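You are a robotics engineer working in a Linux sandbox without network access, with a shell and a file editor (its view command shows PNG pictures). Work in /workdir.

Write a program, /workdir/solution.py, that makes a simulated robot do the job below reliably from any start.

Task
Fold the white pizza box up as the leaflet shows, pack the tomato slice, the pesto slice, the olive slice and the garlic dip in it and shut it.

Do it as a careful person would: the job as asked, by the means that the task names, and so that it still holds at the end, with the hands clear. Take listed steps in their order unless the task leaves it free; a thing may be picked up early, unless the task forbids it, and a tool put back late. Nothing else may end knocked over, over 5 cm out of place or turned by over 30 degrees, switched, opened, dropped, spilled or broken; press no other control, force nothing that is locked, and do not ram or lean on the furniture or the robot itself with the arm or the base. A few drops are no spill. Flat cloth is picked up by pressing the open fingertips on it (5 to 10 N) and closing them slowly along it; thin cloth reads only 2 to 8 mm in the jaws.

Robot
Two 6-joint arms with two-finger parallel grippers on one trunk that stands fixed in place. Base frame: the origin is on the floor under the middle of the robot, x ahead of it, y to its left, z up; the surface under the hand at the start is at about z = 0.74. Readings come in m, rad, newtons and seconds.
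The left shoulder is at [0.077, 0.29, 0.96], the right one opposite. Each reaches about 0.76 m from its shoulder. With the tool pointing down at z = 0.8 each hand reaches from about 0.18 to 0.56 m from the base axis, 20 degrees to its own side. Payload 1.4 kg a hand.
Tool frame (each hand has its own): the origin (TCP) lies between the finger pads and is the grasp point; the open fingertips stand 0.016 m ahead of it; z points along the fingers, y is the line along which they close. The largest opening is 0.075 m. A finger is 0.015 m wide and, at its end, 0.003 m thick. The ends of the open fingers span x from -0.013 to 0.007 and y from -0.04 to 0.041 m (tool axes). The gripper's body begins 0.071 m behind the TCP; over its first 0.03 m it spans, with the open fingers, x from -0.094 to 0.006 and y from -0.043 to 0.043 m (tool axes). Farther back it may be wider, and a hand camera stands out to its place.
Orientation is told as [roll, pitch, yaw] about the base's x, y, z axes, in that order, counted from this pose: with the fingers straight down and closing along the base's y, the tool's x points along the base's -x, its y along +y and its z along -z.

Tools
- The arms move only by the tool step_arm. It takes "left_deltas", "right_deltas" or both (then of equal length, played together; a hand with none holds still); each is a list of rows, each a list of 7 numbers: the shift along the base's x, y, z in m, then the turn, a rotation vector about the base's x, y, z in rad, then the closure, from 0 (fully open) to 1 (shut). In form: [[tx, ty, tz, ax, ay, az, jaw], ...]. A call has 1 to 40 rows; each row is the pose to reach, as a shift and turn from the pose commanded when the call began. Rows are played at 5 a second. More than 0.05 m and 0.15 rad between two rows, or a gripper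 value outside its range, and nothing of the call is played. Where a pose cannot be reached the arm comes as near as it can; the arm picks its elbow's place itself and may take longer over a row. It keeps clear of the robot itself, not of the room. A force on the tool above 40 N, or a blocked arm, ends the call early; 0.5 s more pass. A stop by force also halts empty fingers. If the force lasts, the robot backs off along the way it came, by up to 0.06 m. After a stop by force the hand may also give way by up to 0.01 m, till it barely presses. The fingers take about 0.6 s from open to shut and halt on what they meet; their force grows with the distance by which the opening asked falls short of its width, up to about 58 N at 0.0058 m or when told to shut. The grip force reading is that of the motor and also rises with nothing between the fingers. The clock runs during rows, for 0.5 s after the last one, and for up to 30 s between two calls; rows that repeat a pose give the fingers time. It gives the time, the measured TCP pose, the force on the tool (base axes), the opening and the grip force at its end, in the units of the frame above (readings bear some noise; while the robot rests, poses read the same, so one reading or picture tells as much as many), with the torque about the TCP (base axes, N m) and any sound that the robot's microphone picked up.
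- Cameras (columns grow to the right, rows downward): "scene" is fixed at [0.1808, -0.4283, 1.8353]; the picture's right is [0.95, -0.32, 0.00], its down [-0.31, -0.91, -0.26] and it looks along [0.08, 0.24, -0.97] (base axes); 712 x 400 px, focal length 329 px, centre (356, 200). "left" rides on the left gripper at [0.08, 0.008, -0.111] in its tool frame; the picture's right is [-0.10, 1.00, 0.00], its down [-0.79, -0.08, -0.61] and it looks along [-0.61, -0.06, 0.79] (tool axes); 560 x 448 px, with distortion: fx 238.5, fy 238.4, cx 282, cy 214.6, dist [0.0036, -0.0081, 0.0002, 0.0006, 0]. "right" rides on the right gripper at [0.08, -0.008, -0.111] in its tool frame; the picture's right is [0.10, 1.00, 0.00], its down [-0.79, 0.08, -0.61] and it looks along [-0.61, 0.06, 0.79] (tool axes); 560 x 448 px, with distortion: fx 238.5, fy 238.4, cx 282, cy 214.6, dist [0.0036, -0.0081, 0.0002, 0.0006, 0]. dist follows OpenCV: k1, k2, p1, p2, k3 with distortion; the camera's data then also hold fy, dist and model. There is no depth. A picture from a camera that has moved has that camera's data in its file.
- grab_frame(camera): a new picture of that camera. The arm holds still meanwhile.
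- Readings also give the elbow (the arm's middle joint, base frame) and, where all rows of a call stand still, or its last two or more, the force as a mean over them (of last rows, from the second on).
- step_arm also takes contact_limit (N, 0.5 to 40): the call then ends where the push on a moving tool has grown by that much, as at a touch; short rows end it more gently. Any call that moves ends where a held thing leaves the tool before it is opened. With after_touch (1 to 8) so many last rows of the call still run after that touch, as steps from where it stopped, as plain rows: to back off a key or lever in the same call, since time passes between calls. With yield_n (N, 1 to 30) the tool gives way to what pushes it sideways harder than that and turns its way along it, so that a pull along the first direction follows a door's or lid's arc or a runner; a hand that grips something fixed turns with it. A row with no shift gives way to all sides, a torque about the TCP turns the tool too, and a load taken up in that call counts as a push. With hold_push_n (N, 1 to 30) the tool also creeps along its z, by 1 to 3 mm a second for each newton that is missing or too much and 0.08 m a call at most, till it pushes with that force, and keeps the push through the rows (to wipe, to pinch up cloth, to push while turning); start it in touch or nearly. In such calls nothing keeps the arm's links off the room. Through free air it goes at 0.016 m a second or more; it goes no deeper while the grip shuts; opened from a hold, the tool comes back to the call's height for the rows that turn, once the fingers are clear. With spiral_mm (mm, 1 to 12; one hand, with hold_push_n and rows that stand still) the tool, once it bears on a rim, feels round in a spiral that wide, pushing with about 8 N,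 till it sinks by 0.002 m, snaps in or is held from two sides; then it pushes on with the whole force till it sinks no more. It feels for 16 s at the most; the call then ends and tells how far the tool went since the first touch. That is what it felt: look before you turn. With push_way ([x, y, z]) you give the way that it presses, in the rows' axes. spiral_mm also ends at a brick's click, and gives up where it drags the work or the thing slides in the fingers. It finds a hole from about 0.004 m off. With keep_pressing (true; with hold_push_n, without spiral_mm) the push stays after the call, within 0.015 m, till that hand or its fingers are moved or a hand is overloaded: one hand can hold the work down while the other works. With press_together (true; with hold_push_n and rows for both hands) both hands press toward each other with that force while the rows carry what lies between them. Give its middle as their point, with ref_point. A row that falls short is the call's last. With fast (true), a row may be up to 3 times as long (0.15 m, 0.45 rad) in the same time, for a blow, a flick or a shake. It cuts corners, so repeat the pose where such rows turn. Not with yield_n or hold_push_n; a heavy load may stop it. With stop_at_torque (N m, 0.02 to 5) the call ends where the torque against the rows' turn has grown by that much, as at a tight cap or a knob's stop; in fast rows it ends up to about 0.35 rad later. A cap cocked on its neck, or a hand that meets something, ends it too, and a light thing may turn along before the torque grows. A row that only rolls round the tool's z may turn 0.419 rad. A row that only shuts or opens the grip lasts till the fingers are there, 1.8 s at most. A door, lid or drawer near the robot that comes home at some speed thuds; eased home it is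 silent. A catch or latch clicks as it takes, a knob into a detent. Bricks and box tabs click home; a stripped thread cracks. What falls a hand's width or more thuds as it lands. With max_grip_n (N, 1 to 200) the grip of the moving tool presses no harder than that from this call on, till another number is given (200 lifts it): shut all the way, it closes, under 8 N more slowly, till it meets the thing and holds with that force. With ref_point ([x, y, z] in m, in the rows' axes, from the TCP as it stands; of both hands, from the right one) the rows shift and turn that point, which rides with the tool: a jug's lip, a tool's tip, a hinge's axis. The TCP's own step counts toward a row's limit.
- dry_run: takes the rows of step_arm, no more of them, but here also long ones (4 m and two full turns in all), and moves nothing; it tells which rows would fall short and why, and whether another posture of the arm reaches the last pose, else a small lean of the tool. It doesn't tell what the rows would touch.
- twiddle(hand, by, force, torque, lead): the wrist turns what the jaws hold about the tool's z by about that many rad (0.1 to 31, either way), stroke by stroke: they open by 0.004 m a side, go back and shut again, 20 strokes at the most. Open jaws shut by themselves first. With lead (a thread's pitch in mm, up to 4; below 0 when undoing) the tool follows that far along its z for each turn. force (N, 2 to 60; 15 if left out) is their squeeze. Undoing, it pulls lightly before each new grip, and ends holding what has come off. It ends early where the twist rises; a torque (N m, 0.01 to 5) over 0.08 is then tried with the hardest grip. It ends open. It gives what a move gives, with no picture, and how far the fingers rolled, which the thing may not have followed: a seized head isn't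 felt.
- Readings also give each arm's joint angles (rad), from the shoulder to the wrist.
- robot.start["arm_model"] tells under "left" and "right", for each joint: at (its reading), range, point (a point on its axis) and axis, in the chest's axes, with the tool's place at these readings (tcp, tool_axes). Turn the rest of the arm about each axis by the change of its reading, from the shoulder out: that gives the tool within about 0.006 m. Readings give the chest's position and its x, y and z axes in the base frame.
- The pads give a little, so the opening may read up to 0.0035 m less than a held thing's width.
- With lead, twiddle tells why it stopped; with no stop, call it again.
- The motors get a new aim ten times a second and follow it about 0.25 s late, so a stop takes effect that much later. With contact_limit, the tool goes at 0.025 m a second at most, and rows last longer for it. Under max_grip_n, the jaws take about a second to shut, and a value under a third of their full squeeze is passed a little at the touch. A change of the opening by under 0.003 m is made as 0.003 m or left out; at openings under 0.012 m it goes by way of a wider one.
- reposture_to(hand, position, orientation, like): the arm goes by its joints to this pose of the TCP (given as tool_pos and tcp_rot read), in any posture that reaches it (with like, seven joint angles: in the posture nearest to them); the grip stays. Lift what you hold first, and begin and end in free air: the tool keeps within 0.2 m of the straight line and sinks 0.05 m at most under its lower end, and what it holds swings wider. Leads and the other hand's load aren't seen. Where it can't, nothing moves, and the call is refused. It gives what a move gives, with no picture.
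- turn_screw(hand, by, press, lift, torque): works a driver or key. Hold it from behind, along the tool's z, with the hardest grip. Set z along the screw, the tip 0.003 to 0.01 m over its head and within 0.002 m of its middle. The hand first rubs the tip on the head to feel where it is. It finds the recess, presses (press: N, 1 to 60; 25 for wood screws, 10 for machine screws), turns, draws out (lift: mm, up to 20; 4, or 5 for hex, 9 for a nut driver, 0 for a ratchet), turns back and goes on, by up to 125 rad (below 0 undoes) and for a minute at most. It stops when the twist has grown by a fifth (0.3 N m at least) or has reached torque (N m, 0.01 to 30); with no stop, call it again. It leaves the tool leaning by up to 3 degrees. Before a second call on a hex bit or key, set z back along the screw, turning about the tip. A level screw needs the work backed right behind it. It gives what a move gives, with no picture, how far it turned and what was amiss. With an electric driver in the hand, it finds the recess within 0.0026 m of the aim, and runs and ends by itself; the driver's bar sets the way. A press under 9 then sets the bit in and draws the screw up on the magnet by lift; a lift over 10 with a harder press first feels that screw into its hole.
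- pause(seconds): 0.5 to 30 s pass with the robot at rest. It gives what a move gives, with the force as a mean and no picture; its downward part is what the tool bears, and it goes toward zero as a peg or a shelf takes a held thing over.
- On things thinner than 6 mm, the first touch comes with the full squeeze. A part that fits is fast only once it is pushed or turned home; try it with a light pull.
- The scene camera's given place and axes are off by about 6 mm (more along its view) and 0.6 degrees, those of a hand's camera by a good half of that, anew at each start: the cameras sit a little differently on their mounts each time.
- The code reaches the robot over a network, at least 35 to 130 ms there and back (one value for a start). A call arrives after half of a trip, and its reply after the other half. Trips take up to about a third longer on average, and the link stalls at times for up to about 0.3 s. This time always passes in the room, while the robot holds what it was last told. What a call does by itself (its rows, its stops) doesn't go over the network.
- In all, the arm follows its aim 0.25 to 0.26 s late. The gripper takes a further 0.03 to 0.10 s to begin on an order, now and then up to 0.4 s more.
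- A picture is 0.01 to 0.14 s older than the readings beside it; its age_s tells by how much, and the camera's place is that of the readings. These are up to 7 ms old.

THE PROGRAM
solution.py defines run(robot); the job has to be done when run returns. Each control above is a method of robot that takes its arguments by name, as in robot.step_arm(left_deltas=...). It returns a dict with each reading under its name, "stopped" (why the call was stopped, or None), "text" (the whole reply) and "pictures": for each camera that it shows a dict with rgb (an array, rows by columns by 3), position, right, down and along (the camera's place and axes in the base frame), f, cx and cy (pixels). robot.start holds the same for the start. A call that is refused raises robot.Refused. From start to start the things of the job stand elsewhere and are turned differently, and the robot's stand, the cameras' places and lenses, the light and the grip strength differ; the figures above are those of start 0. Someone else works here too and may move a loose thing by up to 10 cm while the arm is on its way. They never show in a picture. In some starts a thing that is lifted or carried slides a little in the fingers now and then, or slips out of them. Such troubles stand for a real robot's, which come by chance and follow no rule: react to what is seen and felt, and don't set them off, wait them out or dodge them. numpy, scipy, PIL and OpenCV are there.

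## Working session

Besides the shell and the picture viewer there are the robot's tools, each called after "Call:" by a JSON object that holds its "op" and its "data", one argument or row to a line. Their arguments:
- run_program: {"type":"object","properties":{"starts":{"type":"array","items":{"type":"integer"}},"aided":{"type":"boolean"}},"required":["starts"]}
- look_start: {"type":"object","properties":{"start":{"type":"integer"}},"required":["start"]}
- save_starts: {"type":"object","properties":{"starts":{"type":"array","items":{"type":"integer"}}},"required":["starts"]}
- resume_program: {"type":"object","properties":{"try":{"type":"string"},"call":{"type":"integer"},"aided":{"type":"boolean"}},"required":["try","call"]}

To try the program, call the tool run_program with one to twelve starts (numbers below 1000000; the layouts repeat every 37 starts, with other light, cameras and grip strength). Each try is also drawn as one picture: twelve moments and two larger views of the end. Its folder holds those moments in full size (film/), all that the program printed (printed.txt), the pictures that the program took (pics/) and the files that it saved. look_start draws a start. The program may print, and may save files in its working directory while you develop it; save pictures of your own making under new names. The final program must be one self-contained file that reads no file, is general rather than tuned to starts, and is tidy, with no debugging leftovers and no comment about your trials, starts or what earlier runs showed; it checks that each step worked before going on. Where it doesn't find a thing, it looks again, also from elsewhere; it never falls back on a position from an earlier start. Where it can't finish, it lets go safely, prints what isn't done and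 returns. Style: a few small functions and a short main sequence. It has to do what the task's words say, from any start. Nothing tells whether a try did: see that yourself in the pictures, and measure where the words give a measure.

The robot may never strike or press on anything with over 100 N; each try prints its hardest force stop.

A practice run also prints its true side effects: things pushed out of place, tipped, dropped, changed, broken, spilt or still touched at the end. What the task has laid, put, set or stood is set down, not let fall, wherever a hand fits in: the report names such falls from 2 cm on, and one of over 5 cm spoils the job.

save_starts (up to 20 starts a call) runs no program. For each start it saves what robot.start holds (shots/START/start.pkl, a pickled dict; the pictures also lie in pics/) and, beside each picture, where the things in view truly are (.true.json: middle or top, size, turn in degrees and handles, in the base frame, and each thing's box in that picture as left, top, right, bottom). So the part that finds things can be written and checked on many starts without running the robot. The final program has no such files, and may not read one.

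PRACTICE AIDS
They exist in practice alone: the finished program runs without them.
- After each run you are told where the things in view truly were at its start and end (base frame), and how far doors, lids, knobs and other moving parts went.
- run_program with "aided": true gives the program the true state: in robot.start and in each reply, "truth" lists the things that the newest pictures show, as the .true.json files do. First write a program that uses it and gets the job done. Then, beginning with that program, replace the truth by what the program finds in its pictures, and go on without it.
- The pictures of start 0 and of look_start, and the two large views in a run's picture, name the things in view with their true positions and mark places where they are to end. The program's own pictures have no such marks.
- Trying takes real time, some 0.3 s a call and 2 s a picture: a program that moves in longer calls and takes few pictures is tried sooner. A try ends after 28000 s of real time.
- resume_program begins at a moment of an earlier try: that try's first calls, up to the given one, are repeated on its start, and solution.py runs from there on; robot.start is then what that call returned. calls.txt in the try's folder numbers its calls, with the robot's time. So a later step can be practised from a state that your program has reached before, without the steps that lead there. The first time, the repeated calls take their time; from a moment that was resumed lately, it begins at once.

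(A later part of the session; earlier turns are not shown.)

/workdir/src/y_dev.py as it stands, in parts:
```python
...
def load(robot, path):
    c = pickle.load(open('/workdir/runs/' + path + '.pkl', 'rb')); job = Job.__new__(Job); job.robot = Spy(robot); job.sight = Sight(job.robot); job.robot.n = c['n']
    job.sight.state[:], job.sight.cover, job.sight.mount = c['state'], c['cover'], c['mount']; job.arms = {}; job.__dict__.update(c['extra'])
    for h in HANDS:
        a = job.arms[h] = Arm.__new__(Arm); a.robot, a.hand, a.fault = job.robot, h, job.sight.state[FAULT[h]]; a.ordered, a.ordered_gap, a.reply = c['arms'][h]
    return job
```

```bash
cd /workdir && cat src/e_job.py src/f_fold.py src/y_dev.py x1.py
```

```text
# ---------------------------------------------------------------- working at the box

REST = {"left": np.array([290.0, 330, 940]), "right": np.array([290.0, -400, 940])}
PLATE_FRONT, PLATE_BOTTOM = 170, 820      # the room that the robot keeps round the plate its arms stand on


def facing(heading, lean=(0, 0, 0)):
    """Tool orientation: the camera looks toward heading, the hand leans along the vector lean (degrees long)."""
    return spin(np.radians(np.cross(Z, lean))) @ turn(Z, heading) @ DOWN


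class Job:
    """The robot's two arms, and what is known of the box."""

    def __init__(self, robot):
        self.robot, self.sight = robot, Sight(robot)
        self.arms = {hand: Arm(robot, hand, self.sight.state[FAULT[hand]]) for hand in HANDS}
        reply = robot.pause(seconds=0.5)
        for hand, arm in self.arms.items():
            arm.reply, arm.ordered = reply, read_pose(reply, hand)
            (eye, axes), (pos, rot) = told_pose(self.grab(hand)), arm.ordered
            self.sight.mount[hand] = rot.T @ (eye - pos), rot.T @ axes

    def grab(self, camera):
        return self.robot.grab_frame(camera=camera)["pictures"][camera]

    @property
    def yaw(self):
        return self.sight.state[2]

    def way(self, x, y, z=0):
        """A direction of the box frame in the base frame."""
        return turn(Z, self.yaw) @ (x, y, z)

    def at(self, x, y, z=0):
        """A point of the box frame in the base frame."""
        return np.r_[self.sight.state[:2], TABLE] + self.way(x, y, z)

    def look(self, hand, aims=()):
        """Moves the hand through the aims and updates the belief from its camera."""
        if aims:
            self.arms[hand].move(aims, wait=0.2)
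        picture = self.grab(hand)
        return picture, *self.sight.fit(hand, picture)

    def room(self, aims, besides=()):
        """Least distance of the hand, beyond its fingertips, from the table and from the box's panels."""
        points = np.vstack([aim.point + (hand_points(aim.gap) - aim.at) @ aim.rot.T for aim in aims])
        frames = zip(PANELS.items(), *panel_frames(self.sight.state[PLACE], self.sight.state[ANGLES]))
        plate = np.maximum(points[:, 0] - PLATE_FRONT, PLATE_BOTTOM - points[:, 2]).min()
        return min(points[:, 2].min() - TABLE, plate, *(distance_to(points, panel, origin, frame).min()
                                                        for (name, panel), origin, frame in frames if name not in besides))

    def rest(self, hand):
        arm = self.arms[hand]
        point, rot = arm.where()
        rise = Aim(np.r_[point[:2], max(point[2], TABLE + 130)], rot, arm.ordered_gap)
        arm.move([rise] * int(arm.margin([rise]) > 0) + [Aim(REST[hand], facing(0))])


def view_of(arm, target, heading, pitch, distance):
    """An aim from which the hand's camera sees target in the clear part of its picture."""
    rot = facing(heading, -pitch * turn(Z, heading) @ X)
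    return Aim(target - distance * rot @ unit(np.array([-0.3, 0, 1])), rot, at=(80, 0, -111))


def calibrate(job):
    """Finds the blank, then learns the faults of each arm from several views of it."""
    picture = job.grab("scene")
    score, job.sight.state[PLACE] = find_blank(picture, *told_pose(picture))
    job.sight.fit("scene", picture)
    job.rest("left")
    for hand, spots in (("right", ((0, 60), (0, -120))), ("left", ((0, 150), (0, 100)))):
        arm, seen = job.arms[hand], 0
        for i, (swing, pitch, side) in enumerate(((0, 10, 0), (75, 0, 20), (-75, 10, -20), (0, 40, 0), (75, 25, -20), (-75, 30, 20))):
            target = job.at(*spots[i % 2])
            bearing = np.degrees(np.arctan2(*(target - SHOULDER[hand])[1::-1]))
            for lean in range(0, 60, 10):
                aim = view_of(arm, target, bearing + swing, pitch, 270)
                tilt = turn(turn(Z, bearing) @ Y, -lean) @ turn(turn(Z, bearing) @ X, side)
                aim = aim._replace(point=target + tilt @ (aim.point - target), rot=tilt @ aim.rot)
                if arm.margin([aim]) > 0.15 and (aim.point + aim.rot @ (-80, 0, 127))[2] > TABLE + 60:
                    picture = job.look(hand, [aim])[0]
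                    if seen < 3:
                        job.sight.learn_mount(hand, picture)
                    seen += 1
                    break
        job.rest(hand)


# ---------------------------------------------------------------- creasing a panel that lies on the table

PRESS = 21.0


def pinch_gap(anchor, length, fold, lean):
    """Opening at which the outer finger touches a panel's edge, with the inner fingertip `anchor` inside the crease."""
    return anchor * cos(lean) + length * cos(fold - lean) + 1.5 * sin(fold - lean)


def pinch_aims(job, name, grasp):
    """Gives a function that makes the aims of a pinch across a crease."""
    along, sense, tilt = grasp
    out = job.way(*PANELS[name].out)
    crease = np.cross(Z, out)
    point = job.at(*PANELS[name].hinge, CARD) + crease * along
    upright = turn(out, tilt) @ np.array([sense * crease, sense * out, -Z]).T

    def aim(anchor, lean, gap, height=0.0, press=0.0, squeeze=0.0):
        return Aim(point - out * anchor + Z * height, turn(crease, -lean) @ upright, max(0, gap - squeeze),
                   (-6 * np.sign(upright[2, 0].round(2)), -sense * (gap / 2 + 2), TIP), -press * (Z + out * 0.16 * (squeeze > 0)))
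    return aim


def best_pinch(job, name, path):
    """The aims of the pinch that best keeps the poses path(aim) in reach and clear of the box."""
    def cost(grasp):
        aims = path(pinch_aims(job, name, grasp))
        margin, room = job.arms["right"].margin(aims), job.room(aims[1:], (name, "wall top"))
        return abs(grasp[2]) / 300 + abs(grasp[0]) / 1000 - min(margin, 0.2) - min(room, 8) / 20 + 10 * (margin < 0.03)

    spots = (-25, 0, 20) if "wing" in name else (-50, -25, 0, 25, 50)
    grasp = min(((along, sense, tilt) for along in spots for sense in (1, -1) for tilt in range(-30, 31, 10)), key=cost)
    aims = path(pinch_aims(job, name, grasp))
    print('   grasp', grasp, round(job.arms["right"].margin(aims), 2), round(job.room(aims[1:], (name, "wall top")), 1))
    return pinch_aims(job, name, grasp)


def nudge(job, name, length, fold):
    """Holds the card down with the inner finger and rolls the panel's edge up with the outer one."""
    arm, flat = job.arms["right"], fold < 8
    anchor, rise = min(15 if flat else 22, 69 - length * cos(fold)), length * sin(fold)
    start, roll, grip = (-3, 37, 11) if flat else (0, 44, 9)
    aim = best_pinch(job, name, lambda aim: [aim(anchor, 0, OPEN, 80), aim(anchor, start, OPEN, 0, PRESS),
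                                             aim(anchor, roll, 55, 0, PRESS)])
    pressed = aim(anchor, start, OPEN, 0, PRESS)
    arm.move([aim(anchor, start, OPEN, 80)])
    arm.move([aim(anchor, start, OPEN, 3), pressed], speed=90, wait=0.2)
    level, gap = arm.miss(pressed)[2], pinch_gap(anchor, length, fold, start)
    path = [aim(anchor, start, g, level, PRESS) for g in np.arange(OPEN, gap, -6)[1:]]
    path += [aim(anchor, start, gap, level, PRESS, 9)] * 3
    for lean in np.arange(start + 4, roll + 0.1, 4):
        top = lean + np.degrees(np.arcsin(min(1, (anchor * sin(lean) + rise) / length)))
        path.append(aim(anchor, lean, pinch_gap(anchor, length, top, lean) - 2, level, PRESS, 9))
    arm.move(path, max_grip_n=grip, wait=0 if flat else 4)
    note(job, f'{name} a={anchor:.0f} level {level:.1f} due {top:.0f}/{path[-1].gap + 11:.0f} miss {arm.miss(path[-1]).round(0)}', name)
    arm.move([aim(anchor, roll, gap, level, PRESS * 0.6) for gap in np.r_[np.arange(arm.gap + 3, OPEN, 8), OPEN, OPEN]]
             + [aim(anchor, roll, OPEN, 8), aim(anchor, 0, OPEN, 12), aim(anchor, 0, OPEN, 60)], speed=120)
    return aim, 0.7 * top - 14


def overbend(job, name, length, fold, bend, hold=9):
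    """Shuts the jaws on a panel that stands partly up, and holds it bent well past upright."""
    arm, wide = job.arms["right"], max(30, length * cos(fold) + 20)

    def clamp(aim, lean, gap=0, out=0):
        held = aim(-1.5, lean, gap, -1.5)
        return held._replace(at=(held.at[0], 0, held.at[2] + 9 + out))

    aim = best_pinch(job, name, lambda aim: [aim(10, 0, wide, 80), aim(10, 0, wide, 2), clamp(aim, bend - 89)])
    arm.move([aim(10, 0, wide, 80)])
    arm.move([aim(10, 0, wide, 2)], speed=90)
    arm.move([aim(np.clip(gap - wide + 10, 1, 10), 0, gap, 2) for gap in np.arange(wide, 0, -4)]
             + [aim(1, 0, CARD, 2, 0, CARD)] * 3, max_grip_n=35)
    note(job, '  shut', name)
    if arm.gap > 8:
        arm.move([aim(10, 0, wide, 4)] * 2 + [aim(10, 0, wide, 60)], speed=100)
        return aim, fold
    arm.move([clamp(aim, lean)._replace(point=clamp(aim, lean).point - Z * 5.5 * max(0, 1 - lean / 30))
              for lean in np.linspace(0, bend - 89, 10)], wait=hold)
    note(job, f'  bent miss {arm.miss(clamp(aim, bend - 89)).round(0)}', name)
    back = 0.6 * bend - 90
    arm.move([clamp(aim, lean) for lean in np.linspace(bend - 89, back, 8)] + [clamp(aim, back, 30)] * 3 + [clamp(aim, 0, 30, 60)])
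    return aim, 0.6 * bend


def crease(job, name, length, bend):
    for _ in range(7):
        fold = job.sight.angle(name)
        if fold > 0.6 * bend - 5:
            return
        aim, due = nudge(job, name, length, fold) if fold < 41 else overbend(job, name, length, fold, bend)
        job.sight.expect(name, due, 12)
        job.sight.loosen(10, 3)
        job.look("right", [aim(20, 0, OPEN, 110)])
        note(job, f' -> {job.sight.angle(name):.0f}', name)
    raise Failed(f"the {name} does not stay up")


def drag(job, goal, hand="right"):
    arm = job.arms[hand]
    for _ in range(5):
        place = job.sight.state[PLACE].copy()
        if np.hypot(*(goal - place)[:2]) < 8 and abs(goal - place)[2] < 2.5:
            return

        def aim(share, height, press=0, grasp=None):
            x, y, yaw = place + share * (goal - place)
            pull = np.r_[unit((goal - place)[:2]) * 0.35 * (0 < share), -1]
            return Aim(np.array([x, y, TABLE + CARD + height]) + turn(Z, yaw) @ (-30, -40, 0), facing(yaw), push=press * pull)
        arm.move([aim(0, 60)])
        arm.move([aim(0, 3), aim(0, 0, 10)], speed=90, wait=0.2)
        level = arm.miss(aim(0, 0, 10))[2]
        arm.move([aim(s, level, 10) for s in np.linspace(0.01, 1, 6)], speed=60, wait=0.2)
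        note(job, f'drag level {level:.1f} miss {arm.miss(aim(1, level, 10))}')
        arm.move([aim(1, 2), aim(1, 20)], speed=60)
        job.sight.state[PLACE] = goal
        job.sight.loosen(15, 4)
        job.look(hand, [aim(1, 130)])


import pickle, os
np.set_printoptions(precision=1, suppress=True, linewidth=170)
TRUE = {n: n.replace('far', 'left').replace('near', 'right').replace('wing', 'lid wing').replace('flap', 'lid flap') for n in NAMES}
class Spy:
    def __init__(s, robot): s.r, s.start, s.Refused, s.T, s.n, s.last = robot, robot.start, robot.Refused, {}, 0, robot.start; s.upd(robot.start)
    def upd(s, r):
        s.T.update({t['name'].replace('white pizza box ', ''): t for t in r.get('truth') or []})
        s.fresh = {t['name'].replace('white pizza box ', '') for t in r.get('truth') or []}
        if 'left_tool_pos' in r: s.last = r
    def __getattr__(s, k):
        def call(**kw):
            r = getattr(s.r, k)(**kw); s.n += 1; s.upd(r)
            extra = [l[:170] for l in r['text'].split('\n') if k != 'grab_frame' and not l.startswith(('left_', 'right_', 'chest', 'time', 'stopped', 'stops so far')) and 'allow a turn' not in l and l.strip()]
            if r.get('stopped') or extra: print('   !', s.n, (r.get('stopped') or '')[:110], *extra)
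            return r
        return call
    def place(s):
        b = s.T.get('white pizza box')
        return np.array([b['centre'][0] * 1000, b['centre'][1] * 1000, b['yaw'] % 360 - 180]) if b else np.zeros(3)
    def angle(s, n): return s.T[TRUE[n]]['now'] if TRUE[n] in s.fresh and n != 'floor' else np.nan
def note(job, text, *names, hand='right'):
    s = job.robot; r = s.last
    print(text, '|', *[s.angle(n) for n in names], 'gap %.0f/%.0f' % (r[hand + '_finger_gap'] * 1000, r[hand + '_grip_force']), 'F', np.round(r[hand + '_force']).astype(int), 'box', s.place().round(0), s.T.get('white pizza box', {}).get('tilt') or '')
_fit = Sight.fit
FITS = []
def fit(self, name, picture):
    before = (self.state.copy(), self.cover.copy()); n, m = _fit(self, name, picture); s = self.robot
    true = np.array([s.angle(k) for k in NAMES]); err = self.state[ANGLES] - true
    FITS.append((name, picture, before, self.mount, s.place(), true)); pickle.dump(FITS[-1], open('fit_%03d.pkl' % s.n, 'wb'))
    if not QUIET[0] or np.nanmax(np.r_[0, abs(err)]) > 6: print('   see', s.n, name, len(n), m.sum(), 'err', self.state[PLACE] - s.place(), {k: (round(t), round(e)) for k, t, e in zip(NAMES, true.tolist(), err.tolist()) if abs(e) > 3})
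    return n, m
Sight.fit = fit
QUIET = [True]
def save(job, tag):
    print('CHECKPOINT', tag, 'call', job.robot.n)
    pickle.dump(dict(state=job.sight.state, cover=job.sight.cover, mount=job.sight.mount, n=job.robot.n, extra={k: v for k, v in job.__dict__.items() if k not in ('robot', 'sight', 'arms')},
                     arms={h: (a.ordered, a.ordered_gap, {k: v for k, v in a.reply.items() if k != 'pictures'}) for h, a in job.arms.items()}), open('ck_%s.pkl' % tag, 'wb'))
def load(robot, path):
    c = pickle.load(open('/workdir/runs/' + path + '.pkl', 'rb')); job = Job.__new__(Job); job.robot = Spy(robot); job.sight = Sight(job.robot); job.robot.n = c['n']
    job.sight.state[:], job.sight.cover, job.sight.mount = c['state'], c['cover'], c['mount']; job.arms = {}; job.__dict__.update(c['extra'])
    for h in HANDS:
        a = job.arms[h] = Arm.__new__(Arm); a.robot, a.hand, a.fault = job.robot, h, job.sight.state[FAULT[h]]; a.ordered, a.ordered_gap, a.reply = c['arms'][h]
    return job
def run(robot):
    job=load(robot,'029_start3/ck_drag')
    crease(job,'far side',53.5,146); crease(job,'near side',53.5,146); save(job,'sides')
```

View /workdir/start0/pics/000_scene.png

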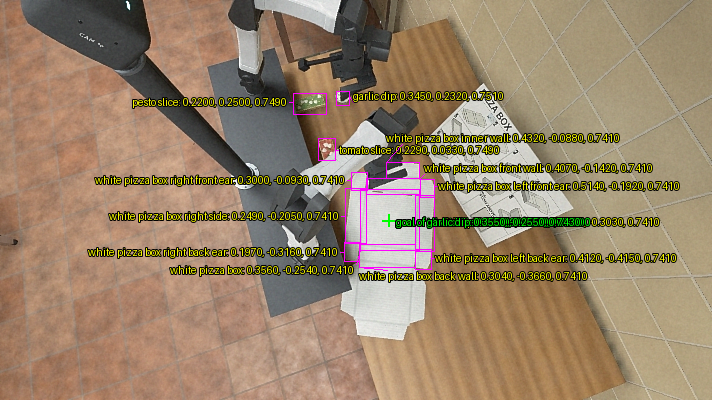

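```bash
cd /workdir && cat ov.py mont.py; ls v pics | head -60; ls runs | tail; cat runs/030_start3/printed.txt; cat shots/3/pics/000_scene.true.json | head -c 3500
```

```text
import sys,pickle,glob
exec(''.join(open(f).read() for f in sorted(glob.glob('src/[a-d]_*.py'))))
np.set_printoptions(precision=1,suppress=True,linewidth=170)
def refit(f,draw=True):
    name,p,before,mount,place,true=pickle.load(open(f,'rb'))[:6]; S=Sight(None); S.state[:],S.cover=before[0],before[1].copy(); S.mount=mount
    im=cv2.resize(p['rgb'][...,::-1],None,fx=1.5,fy=1.5)
    def dots(col,met=None):
        n,_,px,_,_,_=S.edges(dict(p,clear=S.clear_view(name,p)),*S.camera(name,p,S.state),S.state)
        for i,q in zip(n,px): cv2.circle(im,tuple(np.int32((q+.5)*1.5)),1,col if met is None or i not in met else (0,255,0),-1)
    dots((255,120,0)); n,m=S.fit(name,p); dots((0,0,255),set(n[m]))
    err=S.state[ANGLES]-true; sd=np.sqrt(np.diag(S.cover)[ANGLES])
    return im,(f[-20:],len(n),m.sum(),S.state[PLACE]-place,{k:(round(t),round(e),round(s,1)) for k,t,e,s in zip(NAMES,true.tolist(),err.tolist(),sd.tolist()) if abs(e)>3})
if __name__=='__main__':
    ims=[]
    for k in sys.argv[2:]:
        im,o=refit(glob.glob(f'runs/{sys.argv[1]}*/fit_{int(k):03d}.pkl')[0]); print(*o); ims.append(cv2.resize(im,(840,672)) if im.shape[1]!=840 else im)
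    while len(ims)%2: ims.append(ims[0]*0)
    cv2.imwrite('v/a.png',np.vstack([np.hstack(ims[i:i+2]) for i in range(0,len(ims),2)]))
import sys,cv2,numpy as np
out=sys.argv[1]; cols=int(sys.argv[2]); sc=float(sys.argv[3]); fs=sys.argv[4:]
ims=[]
for f in fs:
    im=cv2.imread(f); im=cv2.resize(im,None,fx=sc,fy=sc,interpolation=cv2.INTER_CUBIC if sc>1 else cv2.INTER_AREA)
    cv2.putText(im,f.split('/')[-1],(3,14),0,0.5,(0,0,255),1); ims.append(im)
H=max(i.shape[0] for i in ims);W=max(i.shape[1] for i in ims)
rows=(len(ims)+cols-1)//cols
M=np.zeros((rows*H,cols*W,3),np.uint8)
for k,i in enumerate(ims): M[k//cols*H:k//cols*H+i.shape[0],k%cols*W:k%cols*W+i.shape[1]]=i
cv2.imwrite(out,M)
pics:

v:
a.png
b.png
c.png
lay.png
m.png
s0.png
sc0.png
sc12.png
sc18.png
sc6.png
tex.png
021_start3
022_start3
023_start3
024_start3
025_start3
026_start3
027_start3
028_start3
029_start3
030_start3
   grasp (0, -1, 0) 0.41 10.9
far side a=15 level -0.8 due 46/65 miss [ 1.  4. -2.] | 18.1 gap 52/0 F [ 5  0 15] box [ 349. -115.   -5.] 
 -> 20 | 18.1 gap 75/0 F [ 1  0 -1] box [ 347. -115.   -4.] 
   grasp (0, -1, 0) 0.43 9.2
far side a=19 level -0.9 due 80/57 miss [ 2.  5. -1.] | 63.5 gap 48/7 F [ 5  0 18] box [ 337. -116.   -4.] 
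 -> 35 | 33.2 gap 75/0 F [-1  0 -1] box [ 334. -117.   -3.] 
   grasp (0, -1, 0) 0.47 9.2
far side a=22 level -0.8 due 104/44 miss [-2.  4. -2.] | 107.4 gap 33/0 F [ 2 -1 21] box [ 334. -117.   -3.] 
 -> 60 | 59.8 gap 75/0 F [-1  1 -2] box [ 333. -117.   -3.] 
   grasp (0, -1, 0) 0.48 7.5
  shut | 89.5 gap 2/32 F [2 0 0] box [ 336. -119.   -3.] 
  bent miss [-1. -1.  2.] | 142.3 gap 3/32 F [-1  0 10] box [ 332. -116.   -3.] 1
   see 77 right 147 74 err [ 2.7 -1.7 -0.2] {'far side': (84, 3), 'far front ear': (-6, 6), 'far back ear': (-6, 6)}
 -> 88 | 84.5 gap 75/0 F [-2 -1  0] box [ 334. -116.   -4.] 
   grasp (0, 1, 0) 0.42 10.9
   ! 79  right hand out of reach, approached as far as the arm can: row 2 (row 2: the arm would meet the robot's body; short by 0.014 m and 0.0 rad)
near side a=15 level 67.9 due 47/65 miss [72. 17. 46.] | 0.3 gap 54/0 F [-2 -1  1] box [ 334. -116.   -4.] 
   see 83 right 222 103 err [ 2.1 -1.2  0.1] {'far front ear': (-6, 6), 'far back ear': (-6, 6), 'near side': (0, 18)}
 -> 18 | 0.3 gap 73/0 F [-1  0  0] box [ 334. -116.   -4.] 
   grasp (0, 1, 0) 0.26 9.2
near side a=18 level 67.2 due 77/59 miss [76. 17. 35.] | 0.3 gap 48/0 F [-2 -1  0] box [ 334. -116.   -4.] 
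   see 89 right 219 109 err [ 0.4 -0.7  0.1] {'far front ear': (-6, 6), 'far back ear': (-6, 6), 'near side': (0, 22)}
 -> 23 | 0.3 gap 75/0 F [ 0  0 -2] box [ 334. -116.   -4.] 
   grasp (0, 1, 0) 0.26 9.2
near side a=20 level 67.0 due 84/56 miss [76. 18. 35.] | 0.3 gap 46/0 F [-1 -1  0] box [ 334. -116.   -4.] 
   see 95 right 219 106 err [-0.4 -1.3  0. ] {'far front ear': (-6, 6), 'far back ear': (-6, 6), 'near side': (0, 23)}
 -> 23 | 0.3 gap 74/0 F [-1 -2 -1] box [ 334. -116.   -4.] 
   grasp (0, 1, 0) 0.26 9.2
near side a=20 level 67.9 due 85/56 miss [77. 18. 36.] | 0.3 gap 46/0 F [-1 -1  0] box [ 334. -116.   -4.] 
   see 101 right 222 111 err [-0.6 -0.4  0.2] {'far front ear': (-6, 6), 'far back ear': (-6, 6), 'near side': (0, 23)}
 -> 23 | 0.3 gap 74/0 F [1 0 1] box [ 334. -116.   -4.] 
   grasp (0, 1, 0) 0.26 9.2
near side a=20 level 68.1 due 85/56 miss [77. 17. 36.] | 0.3 gap 45/0 F [-2 -1  0] box [ 334. -116.   -4.] 
   see 107 right 222 104 err [-0.1 -1.   0.1] {'far front ear': (-6, 6), 'far back ear': (-6, 6), 'near side': (0, 23)}
 -> 24 | 0.3 gap 75/0 F [1 2 1] box [ 334. -116.   -4.] 
   grasp (0, 1, 0) 0.26 9.2
near side a=20 level 67.3 due 85/56 miss [77. 16. 34.] | 0.3 gap 44/0 F [-2  0  1] box [ 334. -116.   -4.] 
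   see 113 right 222 107 err [-0.2 -1.6  0. ] {'far front ear': (-6, 6), 'far back ear': (-6, 6), 'near side': (0, 24)}
 -> 24 | 0.3 gap 75/0 F [1 1 1] box [ 334. -116.   -4.] 
   grasp (0, 1, 0) 0.26 9.2
near side a=20 level 67.0 due 86/55 miss [78. 17. 35.] | 0.3 gap 44/0 F [-1 -1  0] box [ 334. -116.   -4.] 
   see 119 right 222 105 err [-0.8 -0.7  0.2] {'far front ear': (-6, 6), 'far back ear': (-6, 6), 'near side': (0, 23)}
 -> 23 | 0.3 gap 75/0 F [ 0  0 -1] box [ 334. -116.   -4.] 
Traceback (most recent call last):
  File "solution.py", line 763, in run
    crease(job,'far side',53.5,146); crease(job,'near side',53.5,146); save(job,'sides')
                                     ~~~~~~^^^^^^^^^^^^^^^^^^^^^^^^^^
  File "solution.py", line 693, in crease
    raise Failed(f"the {name} does not stay up")
<run_path>.Failed: the near side does not stay up
{"time_s": 0.0, "things": [{"name": "white pizza box", "centre": [0.371, -0.167, 0.741], "size": [0.183, 0.193, 0.003], "yaw": 173.0, "tilt": 0, "foot_top_z": [0.74, 0.743], "box": [357, 198, 438, 296]}, {"name": "tomato slice", "centre": [0.384, 0.117, 0.749], "size": [0.05, 0.115, 0.018], "yaw": 44.0, "tilt": 0, "foot_top_z": [0.74, 0.758], "box": [272, 182, 306, 209]}, {"name": "white pizza box inside", "top": [0.371, -0.169, 0.743], "size": [0.156, 0.156], "yaw": 173.0}, {"name": "pesto slice", "centre": [0.499, 0.233, 0.749], "size": [0.05, 0.115, 0.018], "yaw": 179.0, "tilt": 0, "foot_top_z": [0.74, 0.758], "box": [265, 122, 300, 156]}, {"name": "olive slice", "centre": [0.355, 0.332, 0.749], "size": [0.05, 0.115, 0.018], "yaw": -27.0, "tilt": 0, "foot_top_z": [0.74, 0.758]}, {"name": "garlic dip", "centre": [0.623, 0.24, 0.751], "size": [0.051, 0.051, 0.022], "yaw": -133.0, "tilt": 0, "foot_top_z": [0.74, 0.762],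 "box": [287, 90, 305, 109]}, {"name": "white pizza box right front ear", "centre": [0.268, -0.032, 0.741], "handles": [[0.275, -0.01, 0.741]], "moves": "turns", "axis": [0.99, -0.12, 0.0], "pivot": [0.264, -0.061, 0.741], "now": -0.0, "shut_open": [90.0, 0.0], "box": [313, 253, 325, 269]}, {"name": "white pizza box right side", "centre": [0.254, -0.153, 0.741], "moves": "turns", "axis": [0.12, 0.99, 0.0], "pivot": [0.28, -0.157, 0.741], "now": -0.0, "shut_open": [90.0, 0.0], "box": [363, 271, 401, 313]}, {"name": "white pizza box front wall", "centre": [0.386, -0.045, 0.741], "moves": "turns", "axis": [0.99, -0.12, 0.0], "pivot": [0.383, -0.071, 0.741], "now": -0.0, "shut_open": [90.0, 0.0], "box": [348, 187, 377, 221]}, {"name": "white pizza box wall top", "centre": [0.389, -0.015, 0.741], "moves": "turns", "axis": [0.99, -0.12, 0.0], "pivot": [0.389, -0.019, 0.741], "now": -0.0, "shut_open": [90.0, 0.0], "box": [347, 186, 359, 204]}, {"name": "white pizza box inner wall", "centre": [0.393, 0.014, 0.741], "handles": [[0.395, 0.032, 0.741]], "moves": "turns", "axis": [0.99, -0.12, 0.0], "pivot": [0.39, -0.012, 0.741], "now": -0.0, "shut_open": [90.0, 0.0], "box": [336, 177, 357, 201]}, {"name": "white pizza box right back ear", "centre": [0.24, -0.275, 0.741], "handles": [[0.241, -0.298, 0.741]], "moves": "turns", "axis": [-0.99, 0.12, 0.0], "pivot": [0.242, -0.246, 0.741], "now": 0.0, "shut_open": [90.0, 0.0], "box": [390, 297, 420, 322]}, {"name": "white pizza box left front ear", "centre": [0.503, -0.06, 0.741], "handles": [[0.495, -0.036, 0.741]], "moves": "turns", "axis": [0.99, -0.12, 0.0], "pivot": [0.5, -0.089, 0.741], "now": -0.0, "shut_open": [90.0, 0.0], "box": [360, 174, 388, 197]}, {"name": "white pizza box back wall", "centre": [0.357, -0.29, 0.741], "moves":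 "turns", "axis": [-0.99, 0.12, 0.0], "pivot": [0.36, -0.263, 0.741], "now": -0.0, "shut_open": [90.0, 0.0], "box": [402, 237, 456, 308]}, {"name": "white pizza box left side", "centre": [0.489, -0.181, 0.741], "moves": "turns", "axis": [-0.12, -0.99, 0.0], "pivot": [0.462, -0.178, 0.741], "now": 0.0, "shut_open": [90.0, 0.0], "box": [378, 182, 448, 236]}, {"name": "white pizza box left back ear", "centre": [0.474, -0.303, 0.741], "handles": [[0.461, -0.324, 0.741]], "moves": "turns", "axis": [-0.99, 0.12, 0.0], "pivot": [0.478, -0.274, 0.741], "now": 0.0, "shut_open": [90.0, 0.0], "box": [438, 220, 464, 247]}]}
```

```bash
cd /workdir && python3 - <<'E'
import json
for s in range(20):
    T=json.load(open(f'shots/{s}/pics/000_scene.true.json'))['things']
    d={t['name']:t for t in T}
    b=d['white pizza box']
    print(s, [round(b['centre'][0]*1000),round(b['centre'][1]*1000),round(b['yaw']%360-180)], *[(n[:3],round(d[n]['centre'][0]*1000),round(d[n]['centre'][1]*1000),round(d[n]['yaw'])) for n in ('tomato slice','pesto slice','olive slice','garlic dip') if n in d])
E
cat e7.py | head -60; cat e6.py | head -50
```

```text
0 [356, -254, -25] ('tom', 229, 33, -2) ('pes', 220, 250, 89) ('oli', 483, 71, -144) ('gar', 345, 232, -24)
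1 [375, -70, -14] ('tom', 257, 181, 94) ('pes', 425, 394, -91) ('oli', 442, 195, 54) ('gar', 540, 325, 80)
2 [484, -202, 10] ('tom', 285, 128, -71) ('pes', 270, 331, -4) ('oli', 465, 114, -107) ('gar', 409, 288, -3)
3 [371, -167, -7] ('tom', 384, 117, 44) ('pes', 499, 233, 179) ('oli', 355, 332, -27) ('gar', 623, 240, -133)
4 [393, -185, 31] ('tom', 492, 42, -101) ('pes', 406, 303, -42) ('oli', 609, 149, -101) ('gar', 360, 176, 168)
5 [479, -48, -8] ('tom', 455, 277, 131) ('pes', 382, 406, 118) ('oli', 624, 310, 163) ('gar', 567, 190, -88)
6 [388, -128, 26] ('tom', 269, 141, -174) ('pes', 260, 364, -144) ('oli', 568, 151, -164) ('gar', 410, 230, 164)
7 [476, -342, -6] ('tom', 375, 3, -10) ('pes', 335, 165, 8) ('oli', 501, -19, -14) ('gar', 255, -34, 45)
8 [399, -154, 9] ('tom', 366, 359, 42) ('pes', 314, 171, 22) ('oli', 558, 223, 63) ('gar', 426, 245, -50)
9 [445, -194, -24] ('tom', 347, 36, 90) ('pes', 417, 245, 101) ('oli', 659, 149, -147) ('gar', 519, 81, -103)
10 [449, -251, -11] ('tom', 435, 62, 157) ('pes', 339, 167, 177) ('oli', 532, 210, 94) ('gar', 247, -73, -59)
11 [489, -209, 2] ('tom', 404, 312, 76) ('pes', 407, 156, -32) ('oli', 286, -90, -174) ('gar', 585, 104, -164)
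12 [491, -165, -7] ('tom', 349, 110, 122) ('pes', 313, 307, 21) ('oli', 508, 210, 3) ('gar', 507, 345, 65)
13 [474, -77, -21] ('tom', 337, 147, -81) ('pes', 378, 300, -5) ('oli', 679, 194, 92) ('gar', 564, 331, 96)
14 [434, -385, -5] ('tom', 358, 60, -32) ('pes', 589, -84, -131) ('oli', 629, 153, -18) ('gar', 379, -59, 125)
15 [393, -274, 18] ('tom', 282, 219, -92) ('pes', 266, 38, -163) ('oli', 470, 21, -68) ('gar', 397, 125, 91)
16 [389, -138, -8] ('tom', 422, 136, 82) ('pes', 345, 231, 108) ('oli', 561, 91, 76) ('gar', 665, 252, -143)
17 [411, -225, 25] ('tom', 248, 57, -168) ('pes', 299, 264, 119) ('oli', 444, 127, -87) ('gar', 362, 39, -154)
18 [377, -317, 19] ('tom', 291, 60, -95) ('pes', 245, 135, -89) ('oli', 355, 252, -110) ('gar', 491, -5, -28)
19 [459, -80, -24] ('tom', 550, 249, 10) ('pes', 442, 277, 25) ('oli', 696, 218, -58) ('gar', 402, 161, 90)
def run(robot):
    d=Dev(robot); d.fix(); A=rz(d.a); rad=np.radians
    d.go('left',[([0.25,0.35,0.98],DOWN,0)],quiet=True)
    Y=-20
    def pose(lam,g,x,z,gc=None):
        R=A@rv([0,-rad(lam),0])@rz(np.pi/2)@DOWN   # tool x=-Y, y=-X
        return (d.B(x,Y,z)-R@np.array([0,g/2,15.5])/1000,R,1-(g if gc is None else gc)/75)
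    def st(tag,way,step=0.006,astep=0.05,**kw):
        r=d.go('right',way,step=step,astep=astep,quiet=True,**kw); b=d.T['white pizza box']
        print(tag,d.T['left side']['now'],b['tilt'],'gap',r['right_finger_gap'],r['right_grip_force'],r['right_force'][2],((np.array(r['right_tool_pos'])-way[-1][0])*1000).round(0),b['centre'],b['yaw'])
    st('above',[pose(-3,75,78,30)],0.03,0.12)
    for N,gc,lams in ((13,55,(6,12,18)),(15,52,(6,14,22,30,40)),(15,30,(6,14,22,30,40))):
        st('down',[pose(-3,75,78,-12)],0.01)
        st('squeeze',[pose(-3,66,80,-12,gc)]*3,max_grip_n=N)
        for lam in lams:
            st(lam,[pose(lam,max(gc+6,62-lam/4) if gc>40 else 45,80,-12-12*np.sin(rad(lam))**2,gc)],astep=0.03)
        st('open',[pose(lam,75,78,5)]*3)
        st('back',[pose(-3,75,78,10)],astep=0.1); d.pic('right'); d.fix()
def run(robot):
    d=Dev(robot); d.pic('scene'); d.fix(); A=rz(d.a); rad=np.radians
    RH=A@rv([0,-rad(15),0])@rv([-rad(25),0,0])@rz(-np.pi/2)@DOWN
    def hold(z): return (d.B(-65,15,z)-RH@np.array([6,0,15.5])/1000,RH,1)
    Y=0
    def pose(x,z,lean=0):
        R=A@rv([0,rad(lean),0])@rv([rad(15),0,0])@rz(np.pi/2)@DOWN   # tool x=-Y, y=-X
        return (d.B(91.5+x,Y,z)-R@np.array([6,3,15.5])/1000,R,1)
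    def st(tag,way,step=0.006):
        r=d.go('right',way,step=step,astep=0.08,quiet=True); b=d.T['white pizza box']
        print(tag,d.T['left side']['now'],b['tilt'],r['right_force'],((np.array(r['right_tool_pos'])-way[-1][0])*1000).round(1),b['centre'],b['yaw'])
    up=d.cmd['right']; d.go('right',[(up[0]+[0,0,0.07],up[1],0)],quiet=True)
    st('above',[pose(60,70)],0.02)
    d.go('left',[hold(80)]); d.go('left',[hold(-1)],step=0.012)
    st('down',[pose(60,12)],0.01)
    def at(a,pre=25):
        a=rad(a)
        if a<rad(91): return pose(53.5*np.cos(a)-pre,53.5*np.sin(a)-12)
        return pose(42*np.cos(a)-pre*np.sin(a)**.5,42*np.sin(a)+6+pre*np.cos(a)*0.2)
    lo=35
    for top,wait in ((90,0),(90,0),(90,5),(90,10),(90,30),(90,60),(150,0),(180,0),(180,10),(180,30),(180,60)):
        st(('to',top,wait),[at(a) for a in np.arange(lo,top+1,5.)],0.015)
        while wait>0: d.upd(robot.pause(seconds=min(30,wait))); wait-=30
        lo=40
        st('  rel',[at(a,-8) for a in np.arange(top,lo-1,-10)],0.02)
    d.upd(robot.pause(seconds=30)); print(d.T['left side']['now'])
```

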